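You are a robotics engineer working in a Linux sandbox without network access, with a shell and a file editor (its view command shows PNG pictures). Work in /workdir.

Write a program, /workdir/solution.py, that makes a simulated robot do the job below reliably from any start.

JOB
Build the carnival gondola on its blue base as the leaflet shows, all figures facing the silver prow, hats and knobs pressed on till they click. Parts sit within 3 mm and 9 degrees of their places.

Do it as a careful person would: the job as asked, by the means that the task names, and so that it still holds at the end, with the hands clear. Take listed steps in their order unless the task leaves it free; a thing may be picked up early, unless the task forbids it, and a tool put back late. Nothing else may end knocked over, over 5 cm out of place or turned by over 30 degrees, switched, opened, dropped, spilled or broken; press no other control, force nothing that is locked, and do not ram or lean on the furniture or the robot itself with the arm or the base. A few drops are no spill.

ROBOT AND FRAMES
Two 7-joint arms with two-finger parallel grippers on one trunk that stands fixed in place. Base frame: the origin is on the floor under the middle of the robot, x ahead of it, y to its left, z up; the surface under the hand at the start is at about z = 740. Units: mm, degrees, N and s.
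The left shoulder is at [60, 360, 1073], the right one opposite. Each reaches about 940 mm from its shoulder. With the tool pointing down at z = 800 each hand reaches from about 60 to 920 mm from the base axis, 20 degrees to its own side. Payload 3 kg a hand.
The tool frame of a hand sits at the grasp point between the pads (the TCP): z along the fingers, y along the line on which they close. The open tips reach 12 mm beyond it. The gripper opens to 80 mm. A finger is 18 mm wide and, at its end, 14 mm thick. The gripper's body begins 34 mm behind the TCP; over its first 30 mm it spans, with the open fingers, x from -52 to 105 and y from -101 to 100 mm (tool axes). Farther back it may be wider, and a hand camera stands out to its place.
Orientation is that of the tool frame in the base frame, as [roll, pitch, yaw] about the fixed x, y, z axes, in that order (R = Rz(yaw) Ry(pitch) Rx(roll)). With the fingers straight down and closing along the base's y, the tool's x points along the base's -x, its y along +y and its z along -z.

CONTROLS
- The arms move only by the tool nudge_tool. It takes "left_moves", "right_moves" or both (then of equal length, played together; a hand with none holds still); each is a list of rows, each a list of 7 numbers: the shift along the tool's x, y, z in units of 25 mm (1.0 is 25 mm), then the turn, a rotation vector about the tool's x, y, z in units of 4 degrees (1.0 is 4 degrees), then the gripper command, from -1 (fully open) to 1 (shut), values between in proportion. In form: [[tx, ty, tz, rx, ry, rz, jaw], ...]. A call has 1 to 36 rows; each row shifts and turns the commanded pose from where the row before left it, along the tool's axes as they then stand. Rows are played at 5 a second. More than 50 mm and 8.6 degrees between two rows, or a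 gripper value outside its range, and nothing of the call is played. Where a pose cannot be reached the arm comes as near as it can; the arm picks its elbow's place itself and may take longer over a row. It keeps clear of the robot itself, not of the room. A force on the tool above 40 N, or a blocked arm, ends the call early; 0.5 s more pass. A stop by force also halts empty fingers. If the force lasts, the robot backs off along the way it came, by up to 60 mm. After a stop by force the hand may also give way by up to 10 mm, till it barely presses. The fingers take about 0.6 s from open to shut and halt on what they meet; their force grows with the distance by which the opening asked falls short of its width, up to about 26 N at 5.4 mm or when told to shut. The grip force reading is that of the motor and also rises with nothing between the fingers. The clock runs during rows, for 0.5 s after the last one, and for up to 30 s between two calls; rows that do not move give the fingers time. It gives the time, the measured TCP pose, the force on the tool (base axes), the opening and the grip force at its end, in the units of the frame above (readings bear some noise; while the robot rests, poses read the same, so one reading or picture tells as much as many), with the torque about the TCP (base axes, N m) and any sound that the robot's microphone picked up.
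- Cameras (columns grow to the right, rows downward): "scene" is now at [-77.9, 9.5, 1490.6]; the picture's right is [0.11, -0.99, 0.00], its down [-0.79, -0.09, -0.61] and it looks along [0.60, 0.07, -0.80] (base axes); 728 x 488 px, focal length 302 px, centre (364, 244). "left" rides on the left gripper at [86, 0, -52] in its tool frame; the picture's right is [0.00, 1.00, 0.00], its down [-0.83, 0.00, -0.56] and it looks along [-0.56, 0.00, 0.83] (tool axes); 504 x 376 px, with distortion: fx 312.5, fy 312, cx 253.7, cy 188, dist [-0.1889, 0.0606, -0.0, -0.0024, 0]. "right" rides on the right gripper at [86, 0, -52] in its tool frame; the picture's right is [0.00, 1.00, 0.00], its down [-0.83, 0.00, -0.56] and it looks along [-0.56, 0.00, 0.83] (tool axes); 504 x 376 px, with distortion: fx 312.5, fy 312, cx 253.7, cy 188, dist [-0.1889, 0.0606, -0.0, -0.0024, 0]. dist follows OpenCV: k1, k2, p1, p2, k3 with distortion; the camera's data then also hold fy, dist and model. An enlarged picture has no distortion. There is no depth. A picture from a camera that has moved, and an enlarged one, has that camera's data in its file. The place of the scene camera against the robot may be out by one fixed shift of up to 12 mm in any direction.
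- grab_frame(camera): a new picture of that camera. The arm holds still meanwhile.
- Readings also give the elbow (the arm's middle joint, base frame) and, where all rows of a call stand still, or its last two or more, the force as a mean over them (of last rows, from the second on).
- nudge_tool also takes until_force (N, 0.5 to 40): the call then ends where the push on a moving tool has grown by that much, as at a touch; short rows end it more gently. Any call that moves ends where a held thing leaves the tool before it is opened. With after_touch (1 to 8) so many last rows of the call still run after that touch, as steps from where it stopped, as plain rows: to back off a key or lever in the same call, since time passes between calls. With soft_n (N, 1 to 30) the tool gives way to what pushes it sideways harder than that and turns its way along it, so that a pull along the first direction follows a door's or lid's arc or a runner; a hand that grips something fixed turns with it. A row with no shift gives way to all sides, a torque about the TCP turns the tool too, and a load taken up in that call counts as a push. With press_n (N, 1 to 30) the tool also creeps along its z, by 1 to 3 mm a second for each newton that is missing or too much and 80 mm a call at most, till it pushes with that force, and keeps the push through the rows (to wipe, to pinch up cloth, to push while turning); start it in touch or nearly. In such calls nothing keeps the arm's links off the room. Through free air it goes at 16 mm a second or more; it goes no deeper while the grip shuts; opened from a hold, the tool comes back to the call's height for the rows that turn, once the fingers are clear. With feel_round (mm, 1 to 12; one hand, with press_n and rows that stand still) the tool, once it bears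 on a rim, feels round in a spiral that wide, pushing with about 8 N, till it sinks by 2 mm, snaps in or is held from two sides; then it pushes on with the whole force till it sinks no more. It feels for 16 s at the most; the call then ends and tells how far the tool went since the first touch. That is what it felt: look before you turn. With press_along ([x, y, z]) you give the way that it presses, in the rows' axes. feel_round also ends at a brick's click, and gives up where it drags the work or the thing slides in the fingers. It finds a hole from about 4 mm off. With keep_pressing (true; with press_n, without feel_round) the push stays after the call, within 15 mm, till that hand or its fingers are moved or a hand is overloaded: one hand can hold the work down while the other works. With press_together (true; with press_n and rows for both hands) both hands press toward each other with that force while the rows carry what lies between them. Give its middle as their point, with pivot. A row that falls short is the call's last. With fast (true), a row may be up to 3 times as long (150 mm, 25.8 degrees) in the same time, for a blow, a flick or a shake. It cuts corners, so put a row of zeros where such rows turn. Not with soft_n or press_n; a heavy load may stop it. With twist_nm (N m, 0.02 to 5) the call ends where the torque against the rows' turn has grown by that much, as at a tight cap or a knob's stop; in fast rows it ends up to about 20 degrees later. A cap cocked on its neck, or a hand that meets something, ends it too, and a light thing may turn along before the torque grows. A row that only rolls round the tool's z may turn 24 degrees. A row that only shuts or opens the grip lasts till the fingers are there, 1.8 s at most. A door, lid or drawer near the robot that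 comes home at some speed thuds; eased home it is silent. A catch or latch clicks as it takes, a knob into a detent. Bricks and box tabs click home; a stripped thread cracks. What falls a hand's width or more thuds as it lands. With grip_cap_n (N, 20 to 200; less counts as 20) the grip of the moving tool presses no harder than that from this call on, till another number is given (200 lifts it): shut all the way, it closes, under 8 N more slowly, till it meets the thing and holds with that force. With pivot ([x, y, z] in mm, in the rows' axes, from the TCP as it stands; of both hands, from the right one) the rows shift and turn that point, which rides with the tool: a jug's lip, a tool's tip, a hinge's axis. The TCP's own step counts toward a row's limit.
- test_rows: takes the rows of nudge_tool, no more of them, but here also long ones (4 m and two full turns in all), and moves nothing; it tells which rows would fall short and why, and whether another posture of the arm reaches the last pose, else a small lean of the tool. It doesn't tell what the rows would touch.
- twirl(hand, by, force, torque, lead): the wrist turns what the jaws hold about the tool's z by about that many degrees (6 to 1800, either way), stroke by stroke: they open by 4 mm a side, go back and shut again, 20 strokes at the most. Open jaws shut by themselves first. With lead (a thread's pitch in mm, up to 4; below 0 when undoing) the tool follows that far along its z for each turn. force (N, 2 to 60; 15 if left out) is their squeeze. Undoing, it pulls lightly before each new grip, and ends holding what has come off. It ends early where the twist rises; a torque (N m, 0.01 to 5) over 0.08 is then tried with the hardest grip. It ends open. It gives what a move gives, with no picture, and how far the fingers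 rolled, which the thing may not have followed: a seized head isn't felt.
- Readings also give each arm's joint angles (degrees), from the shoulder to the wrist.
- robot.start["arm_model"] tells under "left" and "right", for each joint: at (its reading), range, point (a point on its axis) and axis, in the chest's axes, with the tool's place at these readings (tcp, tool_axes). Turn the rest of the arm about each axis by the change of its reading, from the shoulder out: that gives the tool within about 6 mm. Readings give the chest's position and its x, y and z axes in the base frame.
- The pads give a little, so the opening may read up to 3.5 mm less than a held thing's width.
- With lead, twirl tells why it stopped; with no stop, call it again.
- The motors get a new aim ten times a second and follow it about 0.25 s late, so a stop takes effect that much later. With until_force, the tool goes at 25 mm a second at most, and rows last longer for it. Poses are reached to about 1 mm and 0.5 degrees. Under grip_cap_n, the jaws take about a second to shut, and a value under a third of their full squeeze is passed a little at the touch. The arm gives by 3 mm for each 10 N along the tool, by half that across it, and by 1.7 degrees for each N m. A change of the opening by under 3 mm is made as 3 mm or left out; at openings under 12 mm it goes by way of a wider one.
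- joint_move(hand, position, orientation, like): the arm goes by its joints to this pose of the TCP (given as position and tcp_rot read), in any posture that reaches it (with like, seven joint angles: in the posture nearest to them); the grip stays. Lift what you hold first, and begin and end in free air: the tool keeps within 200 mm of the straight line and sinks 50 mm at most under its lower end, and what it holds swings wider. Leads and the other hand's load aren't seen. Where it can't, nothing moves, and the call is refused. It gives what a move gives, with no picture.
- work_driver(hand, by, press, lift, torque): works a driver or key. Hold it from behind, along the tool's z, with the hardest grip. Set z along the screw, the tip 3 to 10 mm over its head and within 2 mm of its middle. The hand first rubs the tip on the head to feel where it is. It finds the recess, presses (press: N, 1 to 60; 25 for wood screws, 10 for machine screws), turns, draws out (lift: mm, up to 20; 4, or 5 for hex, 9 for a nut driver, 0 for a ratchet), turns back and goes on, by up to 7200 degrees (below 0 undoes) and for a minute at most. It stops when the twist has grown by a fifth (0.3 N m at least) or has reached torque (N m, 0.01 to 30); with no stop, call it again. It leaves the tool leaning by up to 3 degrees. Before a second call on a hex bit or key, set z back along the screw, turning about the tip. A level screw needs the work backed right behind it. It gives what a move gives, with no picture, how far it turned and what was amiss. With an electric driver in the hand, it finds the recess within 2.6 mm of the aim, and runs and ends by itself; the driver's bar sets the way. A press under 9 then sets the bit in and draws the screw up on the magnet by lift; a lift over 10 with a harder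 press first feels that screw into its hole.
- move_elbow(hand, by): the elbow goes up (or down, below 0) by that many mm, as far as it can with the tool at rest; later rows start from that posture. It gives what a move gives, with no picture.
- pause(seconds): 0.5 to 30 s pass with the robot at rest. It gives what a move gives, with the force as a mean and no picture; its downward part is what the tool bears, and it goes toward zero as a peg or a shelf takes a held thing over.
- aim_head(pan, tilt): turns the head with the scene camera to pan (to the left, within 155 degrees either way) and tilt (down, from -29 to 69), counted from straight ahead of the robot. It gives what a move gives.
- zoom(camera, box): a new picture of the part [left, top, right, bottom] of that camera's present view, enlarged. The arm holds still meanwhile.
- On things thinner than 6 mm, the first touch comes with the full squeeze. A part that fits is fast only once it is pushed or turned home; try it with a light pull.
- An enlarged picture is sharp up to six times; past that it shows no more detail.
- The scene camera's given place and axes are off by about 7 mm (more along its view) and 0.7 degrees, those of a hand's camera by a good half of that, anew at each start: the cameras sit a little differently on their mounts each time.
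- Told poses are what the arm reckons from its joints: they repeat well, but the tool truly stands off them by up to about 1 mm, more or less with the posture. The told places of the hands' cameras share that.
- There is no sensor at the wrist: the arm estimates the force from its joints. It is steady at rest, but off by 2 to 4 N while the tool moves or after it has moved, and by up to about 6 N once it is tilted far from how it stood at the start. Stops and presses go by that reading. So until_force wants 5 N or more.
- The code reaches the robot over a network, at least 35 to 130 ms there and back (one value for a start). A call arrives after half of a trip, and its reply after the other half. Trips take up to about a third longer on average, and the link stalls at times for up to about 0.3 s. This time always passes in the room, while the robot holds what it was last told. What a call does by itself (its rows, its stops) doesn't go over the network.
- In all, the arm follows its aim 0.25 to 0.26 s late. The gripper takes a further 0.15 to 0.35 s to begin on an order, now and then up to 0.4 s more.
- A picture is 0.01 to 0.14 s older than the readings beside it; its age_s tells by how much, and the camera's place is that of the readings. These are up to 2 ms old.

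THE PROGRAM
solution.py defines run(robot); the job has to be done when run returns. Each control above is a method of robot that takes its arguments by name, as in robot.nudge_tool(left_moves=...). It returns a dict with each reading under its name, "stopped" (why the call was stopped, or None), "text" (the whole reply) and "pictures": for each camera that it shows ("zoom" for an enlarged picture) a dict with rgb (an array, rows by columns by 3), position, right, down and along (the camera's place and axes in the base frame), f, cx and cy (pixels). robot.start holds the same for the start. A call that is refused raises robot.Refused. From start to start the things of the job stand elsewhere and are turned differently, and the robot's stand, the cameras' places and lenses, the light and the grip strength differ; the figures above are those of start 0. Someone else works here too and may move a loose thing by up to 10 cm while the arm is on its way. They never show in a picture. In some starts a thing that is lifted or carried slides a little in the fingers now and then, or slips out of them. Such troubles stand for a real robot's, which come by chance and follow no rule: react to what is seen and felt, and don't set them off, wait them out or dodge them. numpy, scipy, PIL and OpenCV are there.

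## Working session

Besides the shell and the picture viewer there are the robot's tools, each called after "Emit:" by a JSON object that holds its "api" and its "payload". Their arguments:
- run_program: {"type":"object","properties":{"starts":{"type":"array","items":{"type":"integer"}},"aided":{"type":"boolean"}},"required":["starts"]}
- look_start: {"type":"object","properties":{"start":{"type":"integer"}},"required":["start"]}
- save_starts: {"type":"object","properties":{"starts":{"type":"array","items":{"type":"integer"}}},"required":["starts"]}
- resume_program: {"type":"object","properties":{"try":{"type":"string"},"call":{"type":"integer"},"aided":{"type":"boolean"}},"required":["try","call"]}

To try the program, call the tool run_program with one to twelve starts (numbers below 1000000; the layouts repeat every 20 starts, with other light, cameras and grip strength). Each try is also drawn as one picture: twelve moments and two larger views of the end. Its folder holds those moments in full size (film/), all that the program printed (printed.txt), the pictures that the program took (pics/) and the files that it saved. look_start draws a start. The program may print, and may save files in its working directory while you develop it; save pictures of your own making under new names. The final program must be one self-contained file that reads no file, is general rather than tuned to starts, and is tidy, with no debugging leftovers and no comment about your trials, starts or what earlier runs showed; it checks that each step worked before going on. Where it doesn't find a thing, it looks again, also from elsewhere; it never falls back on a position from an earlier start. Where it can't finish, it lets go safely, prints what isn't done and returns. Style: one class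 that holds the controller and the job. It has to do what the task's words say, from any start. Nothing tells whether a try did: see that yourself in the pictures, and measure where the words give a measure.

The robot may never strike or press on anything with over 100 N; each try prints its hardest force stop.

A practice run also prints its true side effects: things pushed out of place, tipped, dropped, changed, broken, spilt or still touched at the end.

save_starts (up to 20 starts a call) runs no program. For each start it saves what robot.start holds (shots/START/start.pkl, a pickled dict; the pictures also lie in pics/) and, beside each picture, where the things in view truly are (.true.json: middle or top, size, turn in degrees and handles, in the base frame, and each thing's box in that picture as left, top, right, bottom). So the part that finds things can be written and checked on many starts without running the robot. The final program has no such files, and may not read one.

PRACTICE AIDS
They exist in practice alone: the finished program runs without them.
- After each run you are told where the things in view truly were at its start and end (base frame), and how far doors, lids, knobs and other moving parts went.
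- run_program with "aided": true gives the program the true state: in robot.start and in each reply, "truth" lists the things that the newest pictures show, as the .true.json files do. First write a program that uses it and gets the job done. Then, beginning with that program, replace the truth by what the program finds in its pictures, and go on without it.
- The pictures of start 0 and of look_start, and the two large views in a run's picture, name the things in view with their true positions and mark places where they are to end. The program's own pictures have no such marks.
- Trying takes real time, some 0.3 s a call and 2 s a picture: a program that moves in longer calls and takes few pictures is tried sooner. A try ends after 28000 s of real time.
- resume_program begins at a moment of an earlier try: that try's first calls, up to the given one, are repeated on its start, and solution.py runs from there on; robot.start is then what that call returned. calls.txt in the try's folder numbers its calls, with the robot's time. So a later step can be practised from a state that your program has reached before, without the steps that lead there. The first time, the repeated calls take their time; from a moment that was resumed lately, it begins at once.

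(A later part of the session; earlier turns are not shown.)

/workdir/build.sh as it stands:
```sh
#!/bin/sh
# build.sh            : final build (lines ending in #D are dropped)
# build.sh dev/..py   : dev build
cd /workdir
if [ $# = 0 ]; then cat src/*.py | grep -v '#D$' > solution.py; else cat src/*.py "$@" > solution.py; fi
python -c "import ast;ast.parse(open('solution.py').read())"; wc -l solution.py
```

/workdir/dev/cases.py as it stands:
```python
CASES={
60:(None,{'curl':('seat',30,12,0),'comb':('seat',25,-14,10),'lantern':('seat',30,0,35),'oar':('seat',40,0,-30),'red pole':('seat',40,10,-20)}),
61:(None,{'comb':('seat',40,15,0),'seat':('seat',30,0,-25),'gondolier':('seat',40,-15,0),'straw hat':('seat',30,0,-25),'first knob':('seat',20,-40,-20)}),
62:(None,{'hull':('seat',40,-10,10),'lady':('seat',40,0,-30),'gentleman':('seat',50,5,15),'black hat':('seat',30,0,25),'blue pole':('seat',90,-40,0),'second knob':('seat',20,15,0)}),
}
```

```bash
cd /workdir && sed -n 420,913p src/6_job.py
```

```text
                break
            self.spot(view, lost)
        for part in lost:
            if not part.misses or best(part.misses)[0] < FAINTLY:
                raise RuntimeError(f"the {part.name} is not to be seen")
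            _, _, part.pose, part.views = best(part.misses)
            part.measured = True
        self.last_seen = None

    # choosing a grip

    def reliefs(self, *left_out):
        things = self.things(*left_out) + [self.surroundings]
        return {margin: relief(things, margin, self.table) for margin in (1, 2, 4, 7, 12, 20)}

    def room(self, tool, grip, reliefs, inner=None):
        """The cost, the tool's pose and the opening with which a hand has room for a grip, or None.

        With inner, the reliefs without the part that is to be gripped, the tool may be set higher."""
        slack = grip.slack if inner else 0
        least = max(0, 1 + sunk((inner or reliefs)[1], [tool], finger_probes(grip.width + 3))[0])
        for cramp, spare, margin, palm_margin in OPENINGS if least <= slack else ():
            rise = max(least, 1 + sunk(reliefs[margin], [tool], finger_probes(grip.width + spare))[0],
                       palm_margin / 2 + 2 + sunk(reliefs[palm_margin], [tool], PALM_PROBES)[0])
            if rise <= slack and grip.width + spare <= 80:
                return Record(cost=cramp + rise / 10, tool=shift(z=rise) @ tool, opening=grip.width + spare)
        return None

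    def effort(self, hand, tools, reliefs):
        """How awkward each pose of the tool is for an arm; infinite where the arm cannot take it."""
        joints, awkward = postures(hand.arm, tools)
        awkward += [slant(tool) + repeats(hand, tool) for tool in tools]
        return np.where(arm_sunk(reliefs[20], hand.arm, joints) > -12, np.inf, awkward)

    def plan(self, part, goals, holds):
        """The best way for one hand to take a part to one of the goals with one of the holds, or None."""
        holds = [(tool, grip) for tool, grip in holds if handy(tool, 25) and handy(goals[0] @ inv(part.pose) @ tool, 12)]
        if not holds:
            return None
        outer, inner = self.reliefs(), self.reliefs(part)
        picks = [(effort + grip.cost + 3 * abs(tool[2, 1]), slant(goals[0] @ inv(part.pose) @ tool), hand, tool, grip)
                 for hand in self.hands
                 for effort, (tool, grip) in zip(self.effort(hand, [tool for tool, _ in holds], outer), holds)]
        chosen = Record(cost=30)
        for cost, least, hand, tool, grip in sorted(picks, key=lambda pick: pick[0] + pick[1]):
            start = cost + least < chosen.cost - 0.15 and self.room(tool, grip, outer, inner)
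            if not start or cost + least + start.cost > chosen.cost - 0.15:
                continue
            hold = inv(start.tool) @ part.pose
            tools = goals @ inv(hold)
            costs = cost + start.cost + self.effort(hand, tools, inner)
            for k in np.argsort(costs):
                end = costs[k] < chosen.cost - 0.1 and self.room(tools[k], grip, inner)
                if end and costs[k] + end.cost < chosen.cost:
                    chosen = Record(cost=costs[k] + end.cost, hand=hand, hold=hold, grip=grip,
                                    opening=start.opening, release=end.opening, goal=goals[k])
        return chosen if chosen.cost < 30 else None

    def plan_direct(self, part):
        return self.plan(part, self.goals(part), fitting_holds(part))

    def free_places(self, part):
        """Places on the board with room round them, the roomiest first."""
        top = self.base.pose[2, 3] - 16
        heights = relief(self.things(part), 0, self.table)
        room = cv2.distanceTransform(np.uint8(heights < top + 1), cv2.DIST_L2, 3)
        places = apply(self.base.pose, grid(20, 340, 100, 0) + [0, -90, -16])
        worth = np.minimum(height_at(room, places) - part.mesh.radius, 110) - np.linalg.norm(places - [560, 0, top], axis=1) / 10
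        chosen = []
        for place in places[np.argsort(-worth)]:
            if len(chosen) < 2 and all(np.linalg.norm(place - other) > 200 for other in chosen):
                chosen.append(place)
        return chosen

    def set_aside(self, part, pose):
        """Poses in which a part, tilted as in this pose, just touches the board at free places."""
        turned = frame(pose[:3, :3]) @ shift(*-part.mesh.middle)
        height = 0.7 - apply(turned, part.mesh.corners)[:, 2].min()
        return np.array([shift(*place + height * UP) @ turn(z=way) @ turned
                         for place in self.free_places(part) for way in range(0, 360, 30)])

    def plan_upright(self, part):
        """A way to stand a part on its foot at a free place."""
        return part.name not in HOLDERS and self.plan(part, self.set_aside(part, np.eye(4)), fitting_holds(part))

    def plan_haul(self, part):
        """A way to lay a part at a free place, turned so that it can be gripped better."""
        options = []
        for pose in self.set_aside(part, part.pose):
            laid = Record(**{**vars(part), "pose": pose})
            onward = self.plan_direct(laid) or self.plan_upright(laid)
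            if onward:
                options.append((onward.cost, pose[None]))
        holds = hauling_holds(part)
        plans = (self.plan(part, goals, holds) for _, goals in sorted(options, key=lambda option: option[0]))
        return next(filter(None, plans), None)

    def plan_clear(self, part):
        """A way to get a part away from what is round it."""
        return self.plan(part, self.set_aside(part, part.pose), hauling_holds(part))

    def approaches(self, hand, part, holds, outer, inner):
        """Plans for those of the holds on a part that a hand can take."""
        efforts = self.effort(hand, [tool for tool, _ in holds], outer) if holds else []
        for effort, (tool, grip) in zip(efforts, holds):
            room = effort < 4 and self.room(tool, grip, outer, inner)
            if room:
                yield Record(cost=effort + grip.cost + room.cost, hand=hand, hold=inv(room.tool) @ part.pose, grip=grip,
                             opening=room.opening, release=room.opening, goal=part.pose)

    def meeting(self, lifting, seating, heights):
        """The easiest pose of a part before the base in which both hands can hold it, or None."""
        place = shift(self.base.pose[0, 3] - 90, 0, self.table + 200)
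        poses = place @ ATTITUDES @ lifting.hold
        sides = [(poses @ inv(plan.hold))[:, 1:3, 2] * [np.sign(plan.hand.arm.points[0, 1]), 1] for plan in (lifting, seating)]
        poses = poses[np.all(np.hstack(sides) < 0.2, axis=1)]
        costs, joints = 0, []
        for plan in (lifting, seating):
            tools = poses @ inv(plan.hold)
            posture, awkward = postures(plan.hand.arm, tools)
            low = np.maximum(sunk(heights, tools, PALM_PROBES[::5]), arm_sunk(heights, plan.hand.arm, posture)) > -20
            costs += np.where(low, np.inf, awkward + postures(plan.hand.arm, tools @ shift(z=-APART), posture)[1])
            joints += [plan.hand.arm, posture]
        room = arm_gaps(*joints, with_hands=False)
        costs += np.where(room < 10, np.inf, 20 / room.clip(1))
        return poses[costs.argmin()] if costs.min() < 8 else None

    def plan_handover(self, part):
        """A way to lift a part as it lies and to pass it to the other hand, which can then seat it."""
        outer, inner = self.reliefs(), self.reliefs(part)
        seated = [Record(**{**vars(part), "pose": goal}) for goal in self.goals(part)[::1 + part.symmetry // 5]]
        holds, pairs = hauling_holds(part), []
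        for hand in self.hands:
            seatings = [plan for end in seated for plan in self.approaches(hand.other, end, fitting_holds(end), inner, inner)]
            pairs += itertools.product(self.approaches(hand, part, holds, outer, inner), seatings)
        options, heights = [], relief(self.things(part) + [self.surroundings], 20, self.table + 52)
        for lifting, seating in sorted(pairs, key=lambda pair: pair[0].cost + pair[1].cost):
            if len(options) < 25 and fingers_apart(lifting, seating):
                room = hands_gap(lifting, seating)
                options += [(lifting.cost + seating.cost + 15 / min(room, 16), lifting, seating)] * bool(room > 3)
        for _, lifting, seating in sorted(options, key=lambda option: option[0]):
            lifting.goal, lifting.onward = self.meeting(lifting, seating, heights), seating
            if lifting.goal is not None:
                return lifting
        return None

    # handling

    def goals(self, part):
        return np.array(spins(part, part.parent.pose @ part.seat))

    def withdraw(self, hand, way, *legs):
        """Takes the hand one way, to distances from where it is, each with the mm for a row."""
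        if not self.glide(hand, *((shift(*distance * way) @ hand.aim, mm) for distance, mm in legs)):
            raise RuntimeError(self.reading["stopped"])

    def grasp(self, part, plan, way, distance):
        """Brings the fingers round a part from a distance that way, and shuts them."""
        hand = plan.hand
        feel = 2.5 * (plan.grip.slack < 2)
        tool = shift(*-feel * way) @ part.pose @ inv(plan.hold)
        legs = (distance - 8, 4), (4 + feel, 4), (0, 1.2)
        if not self.glide(hand, *((shift(*left * way) @ tool, mm) for left, mm in legs), until_force=9):
            if gap(hand.aim, tool)[0] > 3 + feel:
                self.withdraw(hand, way, (distance, 4))
                raise RuntimeError(f"the fingers met something beside the {part.name}")
            self.withdraw(hand, way, (0.6, 1))
        opening = hand.jaw
        self.set_jaw(hand, 0)
        print("   grip", self.width(hand), plan.grip.width, pv(inv(tool) @ self.tool(hand)))  #D
        if not 0.55 * plan.grip.width < self.width(hand) < plan.grip.width + 2.5:
            self.set_jaw(hand, opening)
            self.withdraw(hand, way, (distance, 4))
            raise RuntimeError(f"the fingers missed the {part.name}")
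        hand.load, hand.hold, part.clicked = part, inv(self.tool(hand)) @ part.pose, False

    def pick(self, part, plan):
        hand, tool = plan.hand, part.pose @ inv(plan.hold)
        height = max(apply(part.pose, part.mesh.corners)[:, 2].max() + 22 - tool[2, 3], 30)
        part.measured = False
        hand.tried.append(tool)
        self.set_jaw(hand, plan.opening)
        self.travel(hand, shift(z=height) @ tool)
        view, guess = self.picture(hand, around(part, 5)), body_at(part, part.pose)
        fit([view, *part.views], [(guess, leeway([2, 2, 0.4], 2))], [([old], STAND) for old in part.views],
            reaches=np.geomspace(2.5, 0.25, 8))
        print("   pregrasp", round(likeness([view], part, guess.pose), 2), middle_of(guess) - middle_of(part))  #D
        SHOW([view], [guess], "pre")  #D
        if likeness([view], part, guess.pose) < FAINTLY:
            raise RuntimeError(f"the {part.name} is not where it was")
        part.pose = nearest_spin(part, guess.pose, part.pose)
        self.grasp(part, plan, UP, height)
        self.withdraw(hand, UP, (18, 3), (height + 10, 10))

    def hand_over(self, part, lifting):
        """Passes a held part to the other hand and seats it with that."""
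        giver, taker, seating = lifting.hand, lifting.hand.other, lifting.onward
        tool = lifting.goal @ inv(seating.hold)
        self.park(taker)
        self.set_jaw(taker, seating.grip.width + SPARE)
        self.travel(giver, lifting.goal @ inv(giver.hold))
        self.travel(taker, tool @ shift(z=-APART))
        try:
            self.glide(taker, (tool @ shift(z=-70), 12), (tool @ shift(z=-40), 5))
            if self.size_up([giver, taker], part, 9) < FAINTLY:
                raise RuntimeError(f"the {part.name} does not sit in the fingers as it should")
            giver.hold = inv(self.tool(giver)) @ inv(taker.drift) @ part.pose
            part.pose = self.tool(giver) @ giver.hold
            self.grasp(part, seating, -(part.pose @ inv(seating.hold))[:3, 2], 40)
            self.release(giver, lifting.grip.width + SPARE, -giver.aim[:3, 2])
            self.withdraw(giver, -giver.aim[:3, 2], (APART - 30, 15))
        finally:
            self.withdraw(taker, -taker.aim[:3, 2], (60 if taker.load else APART - 40, 12))
        self.park(giver)
        self.insert(part, seating)

    def watch(self, hand, part, goal):
        """Takes the other hand to where it sees a held part and its seat from another side. Returns the eyes."""
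        mouth = apply(goal, part.depth * UP)
        foot = part.mesh.skin[part.mesh.skin[:, 2] < 30][:30]
        points = np.vstack([apply(shift(z=part.depth + 8) @ goal, foot), apply(part.pose, foot), mouth + circle(6, 2)])

        def drawback(eye):
            aside = (1 - (unit((eye - mouth)[:2]) @ hand.aim[:2, 1]) ** 2) ** 2
            return (5 * self.blocked(eye, points) + 3 * aside + 8 * max(0, 0.4 - broadside(part, eye))
                    + np.linalg.norm(eye - mouth) / 250)

        try:
            return [hand, self.take_stand([hand.other], mouth + 10 * UP, (16, 23, 31, 40), (240, 310, 380, 450), drawback)]
        except (RuntimeError, self.robot.Refused) as trouble:
            print("   no observer", trouble)  #D
            if not hand.load:
                raise
            return [hand]

    def size_up(self, eyes, part, slack, *parents):
        """Measures a part between the first hand's fingers, and its parent in the same pictures. Returns its likeness."""
        hand, tool, before = eyes[0], self.tool(eyes[0]), part.pose
        fingers = self.gripper(hand)[:2]
        joint = np.vstack([apply(part.pose, circle(14, part.depth)),
                           *(apply(parent.pose @ part.seat, circle(14, part.depth - 12)) for parent in parents)])
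        whole = np.r_[joint, around(part, 6 + part.mesh.radius / 8), apply(tool, oblong(24, self.width(hand) + 30, 0))]
        regions = [whole, joint] if parents and 27 < part.mesh.radius < 100 else [whole]
        shots = [[self.picture(eye, region, 1.0 if eye is hand else 1.5) for region in regions] for eye in eyes]
        views, stands = sum(shots, []), [(group, leeway(1.5, 0.15)) for group in shots[1:]]
        if stands:
            fit(shots[1], [], stands, lambda view: [*fingers, *parents], np.geomspace(3, 0.8, 4))
        wide, density = [group[0] for group in shots], 1.5 * density_for(part)
        poses = [tool @ turn(y=swing) @ inv(tool) @ before for swing in np.linspace(-3, 3, 13) * slack]
        ranked = seek(wide, part, poses, grid(1 / density, slack, 2, slack) @ tool[:3, :3].T, density)
        _, pose = best(fitted(wide, part, ranked, 2) + fitted(wide, part, [(0, before)], 1))
        part.pose = nearest_spin(part, pose, before)
        loose = [(part, leeway(2, 3))] + [(parent, leeway(2, 3 if part.clicks else [0.25, 0.25, 0.6])) for parent in parents]
        fit(views, loose, stands, lambda view: fingers, np.geomspace(2.5, 0.2, 9))
        eyes[-1].drift = views[-1].camera @ inv(self.camera(eyes[-1]))
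        if hand.load:
            hand.hold = inv(tool) @ part.pose
        print("   size_up %.2f" % likeness(wide, part, part.pose), np.array([[edge_match(v, b) for v in views] for b in (part, *parents)]).ravel(), "moved", pv(inv(before) @ part.pose), "drift", apply(eyes[-1].drift, tool[:3, 3]) - tool[:3, 3],  #D
              *(x for parent in parents for x in ("rel", pv(inv(nearest_spin(part, parent.pose @ part.seat, part.pose)) @ part.pose), "par", pv(inv(part.parent.pose @ part.seat) @ parent.pose @ part.seat))))  #D
        SHOW(views, [part, *parents] + fingers, "%.2f" % likeness(wide, part, part.pose))  #D
        return likeness(wide, part, part.pose)

    def insert(self, part, plan):
        """Lowers a held part onto its seat under both cameras, lets go, and looks whether it sits there."""
        hand, parent = plan.hand, body_at(part.parent, part.parent.pose)

        def above(height):
            goal = nearest_spin(part, parent.pose @ part.seat, plan.goal)
            return goal @ shift(z=height) @ inv(hand.hold)

        self.travel(hand, above(part.depth + 20))
        eyes = self.watch(hand, part, plan.goal)
        for _ in range(4):
            if self.size_up(eyes, part, 9, parent) < FAINTLY:
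                raise RuntimeError(f"the {part.name} does not sit in the fingers as it should")
            self.glide(hand, (above(part.depth + 14), 3), (above(part.depth + 7), 2), until_force=10)
            self.size_up(eyes, part, 4, parent)
            self.glide(hand, (above(part.depth + 3), 1), (above(-0.5), 1), until_force=9)
            left = (inv(parent.pose @ part.seat) @ part.pose)[2, 3]
            print("   in", round(left, 2), pv(inv(above(0)) @ self.tool(hand)), self.reading[hand.name + "_wrist_force"])  #D
            if left < 1 + 0.35 * part.depth:
                break
            self.glide(hand, (above(part.depth + 16), 3))
            parent.pose = part.parent.pose
        else:
            raise RuntimeError(f"the {part.name} does not go in")
        self.release(hand, plan.release, UP)
        part.pose = nearest_spin(part, parent.pose @ part.seat, part.pose)
        part.seated = self.size_up(eyes, part, 4, parent) > FAIRLY and is_seated(part, parent)
        print("   DONE" if part.seated else "   NOT DONE", part.name, "%.2f %.1f" % offset_from(part, part.pose, parent.pose @ part.seat), "t", self.reading["t"])  #D

    def press(self, part):
        """Presses on top of a part with a fingertip, harder each time, till it clicks."""
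        top, reliefs = apply(part.pose, part.mesh.corners[:, 2].max() * UP), self.reliefs(part, part.parent)
        tools = [shift(*top) @ turn(z=way) @ DOWN @ shift(0, -5.5, -12) for way in range(0, 360, 15)]
        cramp = (8 + sunk(reliefs[7], tools, np.r_[PALM_PROBES, finger_probes(0)])).clip(0)
        options = [(-cost - sum(gap(hand.aim, tool)) / 100, hand, tool)
                   for hand in self.hands for cost, tool in zip(cramp + self.effort(hand, tools, reliefs), tools)]
        _, hand, tool = best(options)
        part.measured = False
        self.travel(hand, shift(z=18) @ tool)
        self.set_jaw(hand, 0)
        self.glide(hand, (shift(z=4) @ tool, 3), (shift(z=-0.5) @ tool, 1), until_force=8)
        print("   touch", hand.name, pv(inv(tool) @ self.tool(hand)), self.reading[hand.name + "_wrist_force"])  #D
        for force in (12, 19, 25, 30):
            x, y, z = (inv(self.tool(hand)) @ tool)[:3, 3]
            if not part.clicked and z > -4:
                self.note(self.robot.nudge_tool(**{hand.name + "_moves": [[x / 125, y / 125, 0, 0, 0, 0, 1]] * 5}, press_n=force))
                print("   press", force, part.clicked, pv(inv(tool) @ self.tool(hand)), self.reading[hand.name + "_wrist_force"])  #D
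        hand.aim = self.tool(hand)
        self.withdraw(hand, UP, (4, 1), (28, 6))

    def release(self, hand, opening, way):
        hand.load = None
        self.set_jaw(hand, opening)
        self.withdraw(hand, way, (10, 2.5), (28, 6))

    def set_down(self, part, plan):
        hand, tool = plan.hand, plan.goal @ inv(plan.hand.hold)
        self.travel(hand, shift(z=25) @ tool)
        self.glide(hand, (shift(z=6) @ tool, 3), (shift(z=-2) @ tool, 1), until_force=6)
        self.release(hand, plan.release, UP)
        part.measured = False

    def let_go(self, hand):
        """Sets down what the hand holds at a free place."""
        part = hand.load
        if part:
            reliefs, goals = self.reliefs(), np.vstack([self.set_aside(part, pose) for pose in (part.pose, DOWN @ hand.hold)])
            opening = min(round(self.width(hand)) + SPARE, 80)
            rises = (4 + sunk(reliefs[7], goals @ inv(hand.hold), np.r_[PALM_PROBES, finger_probes(opening)])).clip(0)
            goals[:, 2, 3] += rises
            costs = self.effort(hand, goals @ inv(hand.hold), reliefs) + rises / 5
            self.set_down(part, Record(hand=hand, goal=goals[costs.argmin()], release=opening))

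    def choose(self, part):
        """The plan and the action for the next move of a part. It may change roles with one that is just like it."""
        twins = [other for other in self.parts
                 if np.array_equal(other.mesh.corners, part.mesh.corners) and np.array_equal(other.mesh.paints, part.mesh.paints)
                 and other.measured and not other.done]
        for planner, action in ((self.plan_direct, self.insert), (self.plan_upright, self.set_down),
                                (self.plan_haul, self.set_down), (self.plan_handover, self.hand_over),
                                (self.plan_clear, self.set_down)):
            for twin in twins:
                part.pose, part.views, twin.pose, twin.views = twin.pose, twin.views, part.pose, part.views
                plan = planner(part)
                if plan:
                    print("PLAN", part.name, planner.__name__[5:], plan.hand.name, round(plan.cost, 2), plan.opening, plan.release, "tilts",  #D
                          [round(angle((pose @ inv(plan.hold))[:3, 2], -UP)) for pose in (part.pose, plan.goal)], "call", self.robot.n)  #D
                    return plan, action
        part.measured = False
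        raise RuntimeError(f"there is no way to grip the {part.name}")

    def add(self, part):
        """Takes a part to its seat, or to where it can be gripped for that."""
        for hand in self.hands:
            self.let_go(hand)
        self.current = part
        self.locate([part])
        part.seated = is_seated(part, part.parent)
        if not part.seated:
            plan, action = self.choose(part)
            self.pick(part, plan)
            action(part, plan)
        if part.seated and part.clicks and not part.clicked:
            self.press(part)
        part.done = part.seated and (part.clicked or not part.clicks)

    def review(self):
        """Looks the gondola over from two sides. A part that is not to be seen on it no longer counts as done."""
        middle, views = apply(self.base.pose, [0, 20, 65]), []
        for side in (-1, 1):
            sight = self.base.pose[:3, :3] @ [0.45 * side, -1, 1]
            hand = self.take_stand(self.hands, middle, (35, 45, 55), (360,), lambda eye: angle(eye - middle, sight) / 5)
            views.append(self.picture(hand, apply(self.base.pose, np.r_[oblong(320, 110, 0), oblong(320, 110, 115)]), 2.5))
        for part in reversed(self.parts):
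            if part.done and not any(other.done for other in self.parts if other.parent is part):
                scores = [fitted([view], part, seek([view], part, [part.pose], grid(1, 4, 4, 1), density_for(part)), 1)[0][0]
                          for view in views]
                print("   review", part.name, np.array(scores))  #D
                part.done, part.measured = max(scores) > FAIRLY, False
        SHOW(views, [part for part in self.parts if part.done] + [self.base])  #D

    def attempt(self, step, *arguments):
        try:
            step(*arguments)
        except (RuntimeError, self.robot.Refused) as trouble:
            print("Trouble:", trouble)

    def add_all(self):
        for part in self.parts:
            for _ in range(8):
                if part.parent.done and not part.done:
                    self.attempt(self.add, part)
            for hand in self.hands:
                hand.tried = []
                self.attempt(self.let_go, hand)

    def build(self):
        for _ in range(3):
            if not self.base.done:
                self.attempt(self.get_ready)
        if self.base.done:
            self.attempt(self.locate, self.parts)
            self.add_all()
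            self.attempt(self.review)
            self.add_all()
        for hand in self.hands:
            self.attempt(self.park, hand)
        missing = [part.name for part in self.parts if not part.done]
        print("Not in place: " + ", ".join(missing) if missing else "The gondola is built.")


def is_seated(part, parent):
    """Whether a part is on its seat. Hats and knobs may sway a little with what they sit on."""
    mouth = shift(z=part.depth)
    found, wanted = part.pose @ mouth, nearest_spin(part, parent.pose @ part.seat, part.pose) @ mouth
    sway, lean = (7, 9) if part.clicks else (2.7, 6)
    return np.linalg.norm((found - wanted)[:3, 3] / [sway, sway, 2.7]) < 1 and gap(found, wanted)[1] < lean


def repeats(hand, tool):
    """How often a hand has been in about this pose for the present part. A retry should differ."""
    return sum(np.all(np.less(gap(tool, earlier), (25, 20))) for earlier in hand.tried)


def handy(tool, roll):
    """Whether a tool points down well enough and closes level to within so many degrees."""
    return tool[2, 2] < -np.cos(np.radians(68)) and abs(tool[2, 1]) < np.sin(np.radians(roll))


def slant(tool):
    return (angle(tool[:3, 2], -UP) / 40) ** 2


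def fitting_holds(part):
    """Poses of the tool, each with its grip, with which a part can be put on its seat."""
    up = part.pose[2, :3]
    level = np.degrees(np.arctan2(up[1], up[0])) * (abs(up[2]) < 0.996)
    return [(part.pose @ shift(*grip.point) @ turn(z=way) @ DOWN @ turn(y=lean) @ shift(z=-2.6), grip)
            for grip in part.grips for way in grip.ways or level + np.arange(0, 360, 15)
            for lean in np.arange(-grip.lean, grip.lean + 1, 7.5)]


def hauling_holds(part):
    """Poses of the tool, each with its grip, that take a part from above however it lies."""
    cloud, weight = apply(part.pose, probes(part.mesh, 1.5)), apply(part.pose, part.mesh.skin.mean(0))
    holds = []
    for way in range(0, 180, 10):
        axes = shift(*weight) @ turn(z=way)
        points = apply(inv(axes), cloud)
        for x in grid(6, min(0.7 * part.mesh.radius, 50), 0, 0)[:, 0]:
            between = points[np.abs(points[:, 0] - x) < 8]
            if len(between) < 20:
                continue
            (_, low, bottom), (_, high, top) = between.min(0), between.max(0)
            one, other = (between[np.abs(between[:, 1] - y) < 0.6][:, ::2] for y in (low, high))
            skew = np.linalg.norm(one[:, None] - other, axis=2).min() / (high - low)
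            tip = max(min(one[:, 1].mean(), other[:, 1].mean()) - 9, bottom + 1, top - 38)
            slack = min(one[:, 1].max(), other[:, 1].max()) - 2 - tip
            askance = max(abs(one[:, 0].mean() - x), abs(other[:, 0].mean() - x))
            pointed = 10 / (2 + min(np.ptp(one[:, 0]), np.ptp(other[:, 0])))
            if skew < 0.5 and slack > 0:
                pinch = grip(None, round(high - low), None, 0, slack, 8 * skew + abs(x) / 30 + askance / 6 + pointed)
                holds += [(axes @ shift(x, (low + high) / 2, tip) @ turn(z=flip) @ on_tips(lean), pinch)
                          for flip in (0, 180) for lean in (0, -20, 20, -40, 40)]
    return holds


@functools.lru_cache
def on_tips(lean):
    """The pose of a leaning tool whose fingertips stand at the origin."""
    tool = DOWN @ turn(y=lean)
    corners = apply(tool, FINGER.corners)
    lowest = corners[:, 2].min()
    return shift(-corners[corners[:, 2] < lowest + 2, 0].mean(), 0, -lowest) @ tool


def nearest_spin(part, pose, other):
    """Of the poses in which a part looks the same, the one that is least turned from another."""
    between = pose[:3, :3].T @ other[:3, :3]
    way = np.degrees(np.arctan2(between[1, 0] - between[0, 1], between[0, 0] + between[1, 1]))
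    step = 360 / part.symmetry
    return pose @ turn(z=way if part.symmetry == ROUND else step * round(way / step))


# Ways to open the fingers round a part: the cost, the spare width, and the room left round fingers and palm.
OPENINGS = (0, 20, 7, 12), (0.3, 13, 4, 12), (0.8, 26, 2, 7), (1, 8, 2, 4), (2.5, 4, 1, 4)
APART = 150
BASE_ON_BOARD = mesh(base_shell() + board_shell(), 20)


def run(robot):
    GondolaBuilder(robot).build()
```

```bash
cd /workdir && cat src/2_models.py | sed -n 130,217p; cat dev/ev.sh dev/sum.sh
```

```text
            + socket(circle(3.3, 0)))


def finger_shell():
    """One finger, with its pad on the plane y = 0."""
    def sections(rows):
        return [oblong(2 * half, outer - inner, z, 0, (inner + outer) / 2) for half, inner, outer, z in rows]

    return (loft(sections([(8.8, -0.05, 9.39, -5.02), (8.61, -0.05, 9.48, 10.28)]), "black")
            + loft(sections([(10.48, 17.39, 25.11, -22), (8.8, 7.76, 15.43, -5.02), (8.8, 9.4, 14.34, -5.01),
                             (8.61, 9.49, 14.26, 10.28)]), "white")
            + loft(sections([(8.5, 0, 14, 10.3), (6.5, 0, 14, 12)]), "plain")
            + loft(sections([(10.5, 17.4, 26, -34), (10.5, 17.4, 26, -22.1)]), "plain"))


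def palm_shell():
    """The gripper's body with its camera and the wrist's last link."""
    return (block(40, 202, -100, -34, "plain") + block(62, 64, -107, -88, "plain")
            + block(26, 32, -80, -45, "plain", -39) + block(60, 14, -95, -64, "plain", 55)
            + placed(shift(92.5, 0, -64.5) @ turn(y=-34), block(25, 25, -12.5, 12.5, "plain"))
            + lathe([(46, -200), (46, -107)], "plain") + block(50, 190, -145, -105, "plain"))


def surroundings_shell():
    """Room that the arms leave to the wall and to other people's work beyond the holders."""
    return (block(2000, 60, -27, 700, "plain", 0, 490) + block(600, 260, -27, 75, "plain", 625, 338)
            + block(220, 230, -27, 20, "plain", 550, 95) + block(300, 500, -27, 70, "plain", 810, -40))


def leaflet_shell():
    """The stand, and on it the sheet with its drawing from above."""
    sheet = cap(oblong(298, 420, 1, 149), "white") + cap(oblong(52, 137, 2, 48, -126.5), "water")
    return plate([(0, 0), (193, 0), (143, 265), (141, 265)], 420, "plain") + placed(turn(y=-62), sheet)


def grip(point, width, ways, lean, slack=6.0, cost=0.0):
    """Where the middle of the pads goes on a part and how thick it is there. The fingers close level, in one
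    of these ways (degrees about z; None for any); the tool may lean so far about that line and sit so much higher."""
    return Record(point=point, width=width, ways=ways, lean=lean, slack=slack, cost=cost)


def kit():
    """The parts in the leaflet's order, each with its seat on its parent, the depth to which it goes in
    and the number of turns about z that look the same."""
    def part(name, shell, parent, seat, depth, symmetry, grips, clicks=False, usual=0.7):
        return Record(name=name, mesh=mesh(shell), pose=None, parent=parent, seat=shift(*seat), depth=depth,
                      symmetry=symmetry, grips=grips, clicks=clicks, usual=usual, views=[], misses=[],
                      measured=False, seated=False, clicked=False, done=False)

    def jersey(point):
        return "red stripes" if point[2] > 13 else "white"

    across, along = (0, 180), (90, 270)
    beam = [grip((x, 0, 19), 50, across, 15, 3, abs(x) / 10) for x in (0, -15, 15, -30, 30)]
    shaft = [grip((x, 0, z), 4, across, 60, 4, x / 40) for x, z in ((7, 24), (27, 49), (38, 61), (49, 73))]
    backrest = [grip((-12.2, 0, 33), 5.7, along, 90, 4), grip((-12.2, 0, 31), 33, across, 90, 4, 0.3),
                grip((-7, 0, 31), 33, across, 90, 7, 1.0)]
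    head = [grip((0, 0, 37), 17, None, 90, 4)]
    stem = [grip((0, 0, 85), 11, None, 90, 9)]
    drum = [grip((0, 0, 5.5), 14, None, 90, 7.5)]
    brim = [grip(apply(turn(z=way), (3.3, 0, 9)), 25, (way + 90, way + 270), 0, 3) for way in (0, 120, 240)]
    spike, bun = round_peg(2.2, 44.5, 49.8), ball(3.96, 46.05, -25, 85, "hair")
    return [
        part("hull", hull_shell(), "base", (0, -8, 0), 8, 1, beam, usual=0.52),
        part("curl", curl_shell(), "hull", (-119, 0, 22), 14, 1, [grip((0.5, 0, 46), 4, across, 45)]),
        part("comb", comb_shell(), "hull", (119, 0, 22), 14, 1, [grip((10, 0, 65.5), 4, across, 45, 4)]),
        part("seat", seat_shell(), "hull", (-36.5, 0, 8), 17, 1, backrest),
        part("lantern", lantern_shell(), "hull", (85, 0, 17), 12, 4, [grip((0, 0, 35), 14, None, 90, 7)]),
        part("gondolier", figure_shell(jersey, None, spike), "hull", (-80, 0, 31), 10, 1, head),
        part("lady", figure_shell("pink", "gold", bun), "seat", (3, 0, 12), 10, 1, head),
        part("gentleman", figure_shell("purple", "white", spike), "hull", (28, 0, 8), 10, 1, head),
        part("straw hat", straw_hat_shell(), "gondolier", (0, 0, 44), 6, ROUND,
             [grip((0, 0, 11), 15, None, 0, 3.5)], True),
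        part("black hat", black_hat_shell(), "gentleman", (0, 0, 44), 6, 3, brim, True),
        part("oar", oar_shell(), "base", (-140, -46, -12), 12, 1, shaft),
        part("red pole", pole_shell("red stripes"), "base", (-35, 47, -12.5), 12.5, ROUND, stem, usual=0.57),
        part("blue pole", pole_shell("blue stripes"), "base", (40, 47, -12.5), 12.5, ROUND, stem, usual=0.57),
        part("first knob", knob_shell(), "red pole", (0, 0, 104.5), 5.5, ROUND, drum, True),
        part("second knob", knob_shell(), "blue pole", (0, 0, 104.5), 5.5, ROUND, drum, True),
    ]


ROUND = 24
HOLDERS = {"curl": (240, -10), "comb": (240, 50), "oar": (232, -70), "lantern": (300, 50), "red pole": (345, 0),
           "blue pole": (345, -65)}
FINGER, PALM = mesh(finger_shell(), 3), mesh(palm_shell(), 10)


#!/bin/sh
# dev/ev.sh RUN_startK : condensed event list
python - /workdir/runs/$1/log.txt <<'P'
import sys,re,itertools
o=[]
for l in open(sys.argv[1]):
    s=l.strip()
    if s.startswith('PLAN'): o.append('['+re.sub(r' [\d.]+ \d+ \d+ tilts.*call','',s[5:])+']')
    elif s.startswith('DONE'): o.append('ok')
    elif s.startswith(('Trouble','NOT DONE','END','REFUSED','Traceback')) or 'Error' in s: o.append(s.replace('Trouble: ','')[:110])
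    elif s.startswith('spot'): o.append('spot')
print(' '.join(k+('*%d'%n if n>1 else '')+';' for k,n in ((k,len(list(g))) for k,g in itertools.groupby(o))))
P
#!/bin/sh
# dev/sum.sh RUNNO : one-line-per-event summary of the logs
cd /workdir/runs
for d in $1_start*; do echo "== $d"; python - $d/log.txt <<'P'
import sys,re
L=open(sys.argv[1]).read().split('\n'); o=[]; ins=0; cur=''
for l in L:
    s=l.strip()
    if s.startswith('PLAN'):
        ins=0; cur=re.split(' (direct|upright|haul|handover|clear)',s)[0][5:]
        if 'direct' not in s: o.append('['+s[5:].split(' tilts')[0]+']')
    elif s.startswith('in '): ins+=1
    elif s.startswith('DONE'):
        w=s.split()
        if ins>1 or float(w[-4])>2.3 or float(w[-3])>3: o.append('%s x%d'%(s,ins))
    elif s.startswith('size_up'):
        m=[float(x) for x in re.search(r'moved \[(.*?)\]',s).group(1).split()]
        if float(s.split()[1])<.62 or max(map(abs,m[:3]))>2.5 or max(map(abs,m[3:5]))>3.2: o.append('su %s %s %s'%(cur,s.split()[1],[round(x,1) for x in m]))
    elif s.startswith(('Trouble','NOT DONE','END','REFUSED','no observer','Traceback')) or 'Error' in s: o.append(s[:170])
    elif s.startswith('#') and 'snap' not in s and 'as much as was asked' not in s: o.append(s[:170])
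print(' | '.join(o))
P
done
```

```bash
cd /workdir && echo 'CASES={}' > dev/cases.py && ./build.sh && grep -n "blue pole" runs/022_start62/log.txt | head -20; ls runs/022_start62/show | sed -n 48,80p | tr '\n' ' '; cat dev/t.py
```

```text
2026 solution.py
6:   spot blue pole [1.11]
22:   inspect blue pole 2 1.1 [ 468.18 -364.86  754.47    0.07   -0.15    3.31]
172:PLAN blue pole direct right 0.07 31 31 tilts [0, 0] call 743
175:Trouble: SABOTAGE blue pole
176:   spot blue pole [0.08 0.1  0.84]
177:   inspect blue pole 2 0.93 [425.59 -61.97 753.44  15.58  56.86  20.98]
178:PLAN blue pole direct right 3.87 31 31 tilts [9, 68] call 780
190:   NOT DONE blue pole 4.83 6.5 t 1535.6
191:   inspect blue pole 2 0.92 [579.61 -59.52 758.41   8.41  -0.22 162.89]
192:PLAN blue pole direct left 0.08 31 31 tilts [6, 0] call 842
203:   DONE blue pole 1.71 0.0 t 1617.0
269:   review blue pole [0.92 0.75]
048_redpole.png 049_redpole.png 050_bluepole.png 051_bluepole.png 052_bluepole.png 053_bluepole.png 054_bluepole.png 055_bluepole.png 056_bluepole.png 057_bluepole.png 058_bluepole.png 059_bluepole.png 060_bluepole.png 061_bluepole.png 062_bluepole.png 063_firstknob.png 064_firstknob.png 065_firstknob.png 066_firstknob.png 067_secondknob.png 068_secondknob.png 069_secondknob.png 070_secondknob.png 071_secondknob.png 072_secondknob.png 073_secondknob.png 074_secondknob.png 075_secondknob.png 076_secondknob.png 077_secondknob.png 078_secondknob.png 079_hull.png import os,sys,pickle,glob,time,json
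import numpy as np, cv2
np.set_printoptions(precision=2,suppress=True,linewidth=200)
for _f in sorted(glob.glob('/workdir/src/*.py')): exec(compile(open(_f).read(),_f,'exec'))
def told(p):
    return frame(Rotation.from_matrix(np.array([p['right'],p['down'],p['along']]).T).as_matrix(),p['position'])
def toolpose(st,h): return frame(Rotation.from_euler('xyz',st[h+'_tcp_rot'],degrees=True).as_matrix(),st[h+'_position'])
def pv(T): return np.r_[T[:3,3],np.degrees(Rotation.from_matrix(T[:3,:3]).as_rotvec())]
def draw(v,bodies,others=(),sc=1,flip=True,label='',gain=1.0,n=500):
    im=cv2.resize(np.clip(v.rgb[:,:,::-1]*float(gain),0,255).astype(np.uint8),None,fx=sc,fy=sc,interpolation=cv2.INTER_CUBIC)
    for b in bodies:
        P,px,nr=outline(v,b,n)
        for p in ((px+.5)*sc-.5).round().astype(int): im[p[1],p[0]]=(0,255,0)
    if flip: im=np.ascontiguousarray(im[::-1,::-1])
    cv2.putText(im,label,(3,12),0,0.45,(0,255,255),1)
    return im
def sheet(ims,cols,out='/tmp/m.png'):
    h=max(i.shape[0] for i in ims); w=max(i.shape[1] for i in ims)
    M=np.zeros((-(-len(ims)//cols)*h,min(cols,len(ims))*w,3),np.uint8)
    for k,i in enumerate(ims): M[k//cols*h:k//cols*h+i.shape[0],k%cols*w:k%cols*w+i.shape[1]]=i
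    cv2.imwrite(out,M)
def rect(v,T,xr,yr,s,grid=10,gain=1.3):
    """picture laid on the xy plane of T, y up"""
    X,Y=np.meshgrid(np.arange(xr[0],xr[1],1/s),np.arange(yr[1],yr[0],-1/s))
    px=project(v,apply(T,np.dstack([X,Y,0*X]))).astype(np.float32)
    im=np.clip(cv2.remap(v.rgb.astype(np.float32),px,None,cv2.INTER_CUBIC)[:,:,::-1]*gain,0,255).astype(np.uint8).copy()
    if grid:
        for x in range(int(np.ceil(xr[0]/grid))*grid,int(xr[1]),grid):
            cv2.putText(im,str(x),(int((x-xr[0])*s)-6,10),0,.33,(0,255,255),1)
            for y in range(int(np.ceil(yr[0]/grid))*grid,int(yr[1]),grid): cv2.drawMarker(im,(round((x-xr[0])*s),round((yr[1]-y)*s)),(0,255,0),0,3)
        for y in range(int(np.ceil(yr[0]/grid))*grid,int(yr[1]),grid): cv2.putText(im,str(y),(0,int((yr[1]-y)*s)+3),0,.33,(0,255,255),1)
    return im

def calls(run):
    f=open('/workdir/runs/%s/rec.pkl'%run,'rb')
    while True:
        try: name,kw,o=pickle.load(f)
        except Exception: return
        if isinstance(o,dict): o['pictures']={k:dict(p,rgb=cv2.imdecode(p['rgb'],1)) for k,p in o['pictures'].items()}
        yield name,kw,o
class End(BaseException): pass
class Replay:
    class Refused(Exception): pass
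    def __init__(s,run): s.it=calls(run); s.start=next(s.it)[2]; s.n=0; s.seen=[]
    def __getattr__(s,name):
        def call(**kw):
            s.n+=1
            try: n,k,o=next(s.it)
            except StopIteration: raise End('log over at %d %s'%(s.n,name))
            if n!=name: raise End('diverged at %d: %s, log has %s'%(s.n,name,n))
            s.seen.append((n,k,o))
            if isinstance(o,str): raise s.Refused(o)
            s.last=o; return o
        return call
def RUN(k): return '010_start0' if k==0 else '011_start%d'%k if k<11 else '012_start%d'%k
def data(k): return pickle.load(open('/workdir/runs/%s/data.pkl'%RUN(k),'rb'))
TN={'gondola hull':'hull','red seat':'seat','pink lady figure':'lady','purple gentleman figure':'gentleman','striped gondolier figure':'gondolier','silver prow comb':'comb','gold stern curl':'curl','wooden oar':'oar','little lantern':'lantern','red striped pole':'red pole','blue striped pole':'blue pole','straw hat':'straw hat','black hat':'black hat','gold knob':'first knob'}
def mkview(d,scene=()): return make_view(d['rgb'],d['camera'],d['f'],d['centre'],scene,tools=d['tools'])
def ready(k,V=None):
    """builder after get_ready, replayed from the collection run"""
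    r=Replay(RUN(k)); j=GondolaBuilder(r); j.travel=lambda *a,**kw:None; it=r.it
    def skip():
        for c in it:
            if c[0]=='joint_move' or (c[0]=='nudge_tool' and np.abs(np.array(list(c[1].values())[0])[:,:6]).max()>1e-6): j.note(c[2]); continue
            yield c
    r.it=skip(); pic=j.picture
    if V is not None: j.picture=lambda *a:(V.append(pic(*a)),V[-1])[1]
    j.get_ready(); return j
def SHOW(*a): pass
def snap(path):
    st,a=pickle.load(open(path,'rb')); j=GondolaBuilder.__new__(GondolaBuilder); j.__dict__.update(st); j.robot=r=Replay.__new__(Replay); r.n=0; r.seen=[]
    r.it=iter(pickle.load(open(path+'.calls','rb')) if os.path.exists(path+'.calls') else []); return j,a
def thumb(v,bodies=(),w=460,h=345,**kw): return draw(v,bodies,sc=min(w/v.size[0],h/v.size[1]),**kw)
```

Emit:
{"api": "run_program", "payload": {"starts": [101,102]}}

```text
start 101: the program ran to its end; ended at 1914 s after 1058 calls; force stops 0; side effects: none; picture: runs/023_start101/film.png
truly, at the start (base frame, mm): gondola hull middle [446.0, -120.0, 773.0], turned -90.0 degrees; red seat middle [587.0, 309.0, 767.0], turned 125.0 degrees; pink lady figure middle [679.0, 96.0, 765.0], turned 124.0 degrees; purple gentleman figure middle [404.0, 81.0, 776.0], turned 56.0 degrees; striped gondolier figure middle [462.0, 245.0, 776.0], turned -105.0 degrees; silver prow comb middle [633.0, -370.0, 793.0], turned -90.0 degrees; gold stern curl middle [573.0, -361.0, 783.0], turned -90.0 degrees; wooden oar middle [513.0, -380.0, 797.0], turned -90.0 degrees; little lantern middle [485.0, -339.0, 775.0], turned 131.0 degrees; red striped pole middle [583.0, -465.0, 810.0], turned -90.0 degrees; blue striped pole middle [518.0, -465.0, 810.0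], turned -90.0 degrees; straw hat middle [404.0, 140.0, 756.0], turned -14.0 degrees; black hat middle [583.0, 229.0, 757.0], turned -90.0 degrees; gold knob middle [596.0, -370.0, 758.0], turned 5.0 degrees; gold knob middle [606.0, -404.0, 758.0], turned -26.0 degrees; canal base middle [583.0, -120.0, 763.0], turned -90.0 degrees
truly, at the end (base frame, mm): gondola hull middle [575.0, -119.0, 789.0], turned -90.0 degrees; red seat middle [576.0, -83.0, 796.0], turned -90.0 degrees; pink lady figure middle [576.0, -85.0, 812.0], turned -91.0 degrees; purple gentleman figure middle [576.0, -147.0, 800.0], turned -90.0 degrees; striped gondolier figure middle [576.0, -39.0, 823.0], turned -91.0 degrees; silver prow comb middle [575.0, -247.0, 827.0], turned -90.0 degrees; gold stern curl middle [575.0, -1.0, 817.0], turned -90.0 degrees; wooden oar middle [537.0, -7.0, 796.0], turned -90.0 degrees; little lantern middle [575.0, -204.0, 807.0], turned 90.0 degrees; red striped pole middle [630.0, -84.0, 809.0], turned -44.0 degrees; blue striped pole middle [630.0, -159.0, 809.0], turned -63.0 degrees; straw hat middle [576.0, -39.0, 847.0], turned -46.0 degrees; black hat middle [576.0, -150.0, 825.0], turned -91.0 degrees; gold knob middle [630.0, -84.0, 868.0], turned -83.0 degrees
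Trouble: the hull is not where it was
Trouble: the lady does not go in
Trouble: the arm fell short
Trouble: the second knob slipped out of the fingers
The gondola is built.

start 102: the program ran to its end; ended at 948 s after 683 calls; force stops 0; side effects: none; picture: runs/023_start102/film.png
truly, at the start (base frame, mm): gondola hull middle [396.0, -20.0, 773.0], turned -90.0 degrees; red seat middle [417.0, 293.0, 772.0], turned -95.0 degrees; pink lady figure middle [435.0, 333.0, 776.0], turned 91.0 degrees; purple gentleman figure middle [328.0, 161.0, 776.0], turned 84.0 degrees; striped gondolier figure middle [339.0, 77.0, 776.0], turned -129.0 degrees; silver prow comb middle [583.0, -269.0, 793.0], turned -90.0 degrees; gold stern curl middle [523.0, -260.0, 783.0], turned -90.0 degrees; wooden oar middle [463.0, -279.0, 797.0], turned -90.0 degrees; little lantern middle [615.0, -318.0, 775.0], turned -77.0 degrees; red striped pole middle [533.0, -365.0, 810.0], turned -90.0 degrees; blue striped pole middle [468.0, -365.0, 810.0], turned -90.0 degrees; straw hat middle [600.0, 244.0, 756.0], turned 1.0 degrees; black hat middle [533.0, 329.0, 757.0], turned -90.0 degrees; gold knob middle [399.0, -363.0, 758.0], turned 32.0 degrees; gold knob middle [429.0, -255.0, 758.0], turned -157.0 degrees; canal base middle [533.0, -20.0, 763.0], turned -90.0 degrees
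truly, at the end (base frame, mm): gondola hull middle [525.0, -20.0, 789.0], turned -90.0 degrees; red seat middle [525.0, 16.0, 796.0], turned -90.0 degrees; pink lady figure middle [525.0, 13.0, 812.0], turned -92.0 degrees; purple gentleman figure middle [525.0, -48.0, 800.0], turned -89.0 degrees; striped gondolier figure middle [525.0, 59.0, 823.0], turned -91.0 degrees; silver prow comb middle [525.0, -149.0, 827.0], turned -90.0 degrees; gold stern curl middle [525.0, 98.0, 817.0], turned -90.0 degrees; wooden oar middle [487.0, 93.0, 796.0], turned -90.0 degrees; little lantern middle [525.0, -105.0, 807.0], turned -90.0 degrees; red striped pole middle [580.0, 15.0, 809.0], turned -62.0 degrees; blue striped pole middle [580.0, -60.0, 809.0], turned -61.0 degrees; straw hat middle [525.0, 59.0, 847.0], turned -17.0 degrees; black hat middle [525.0, -51.0, 826.0], turned -89.0 degrees; gold knob middle [580.0, -60.0, 868.0], turned -26.0 degrees; gold knob middle [580.0, 15.0, 868.0], turned 11.0 degrees; red tape gun middle [487.0, -786.0, 769.0], turned 10.0 degrees
The gondola is built.
```

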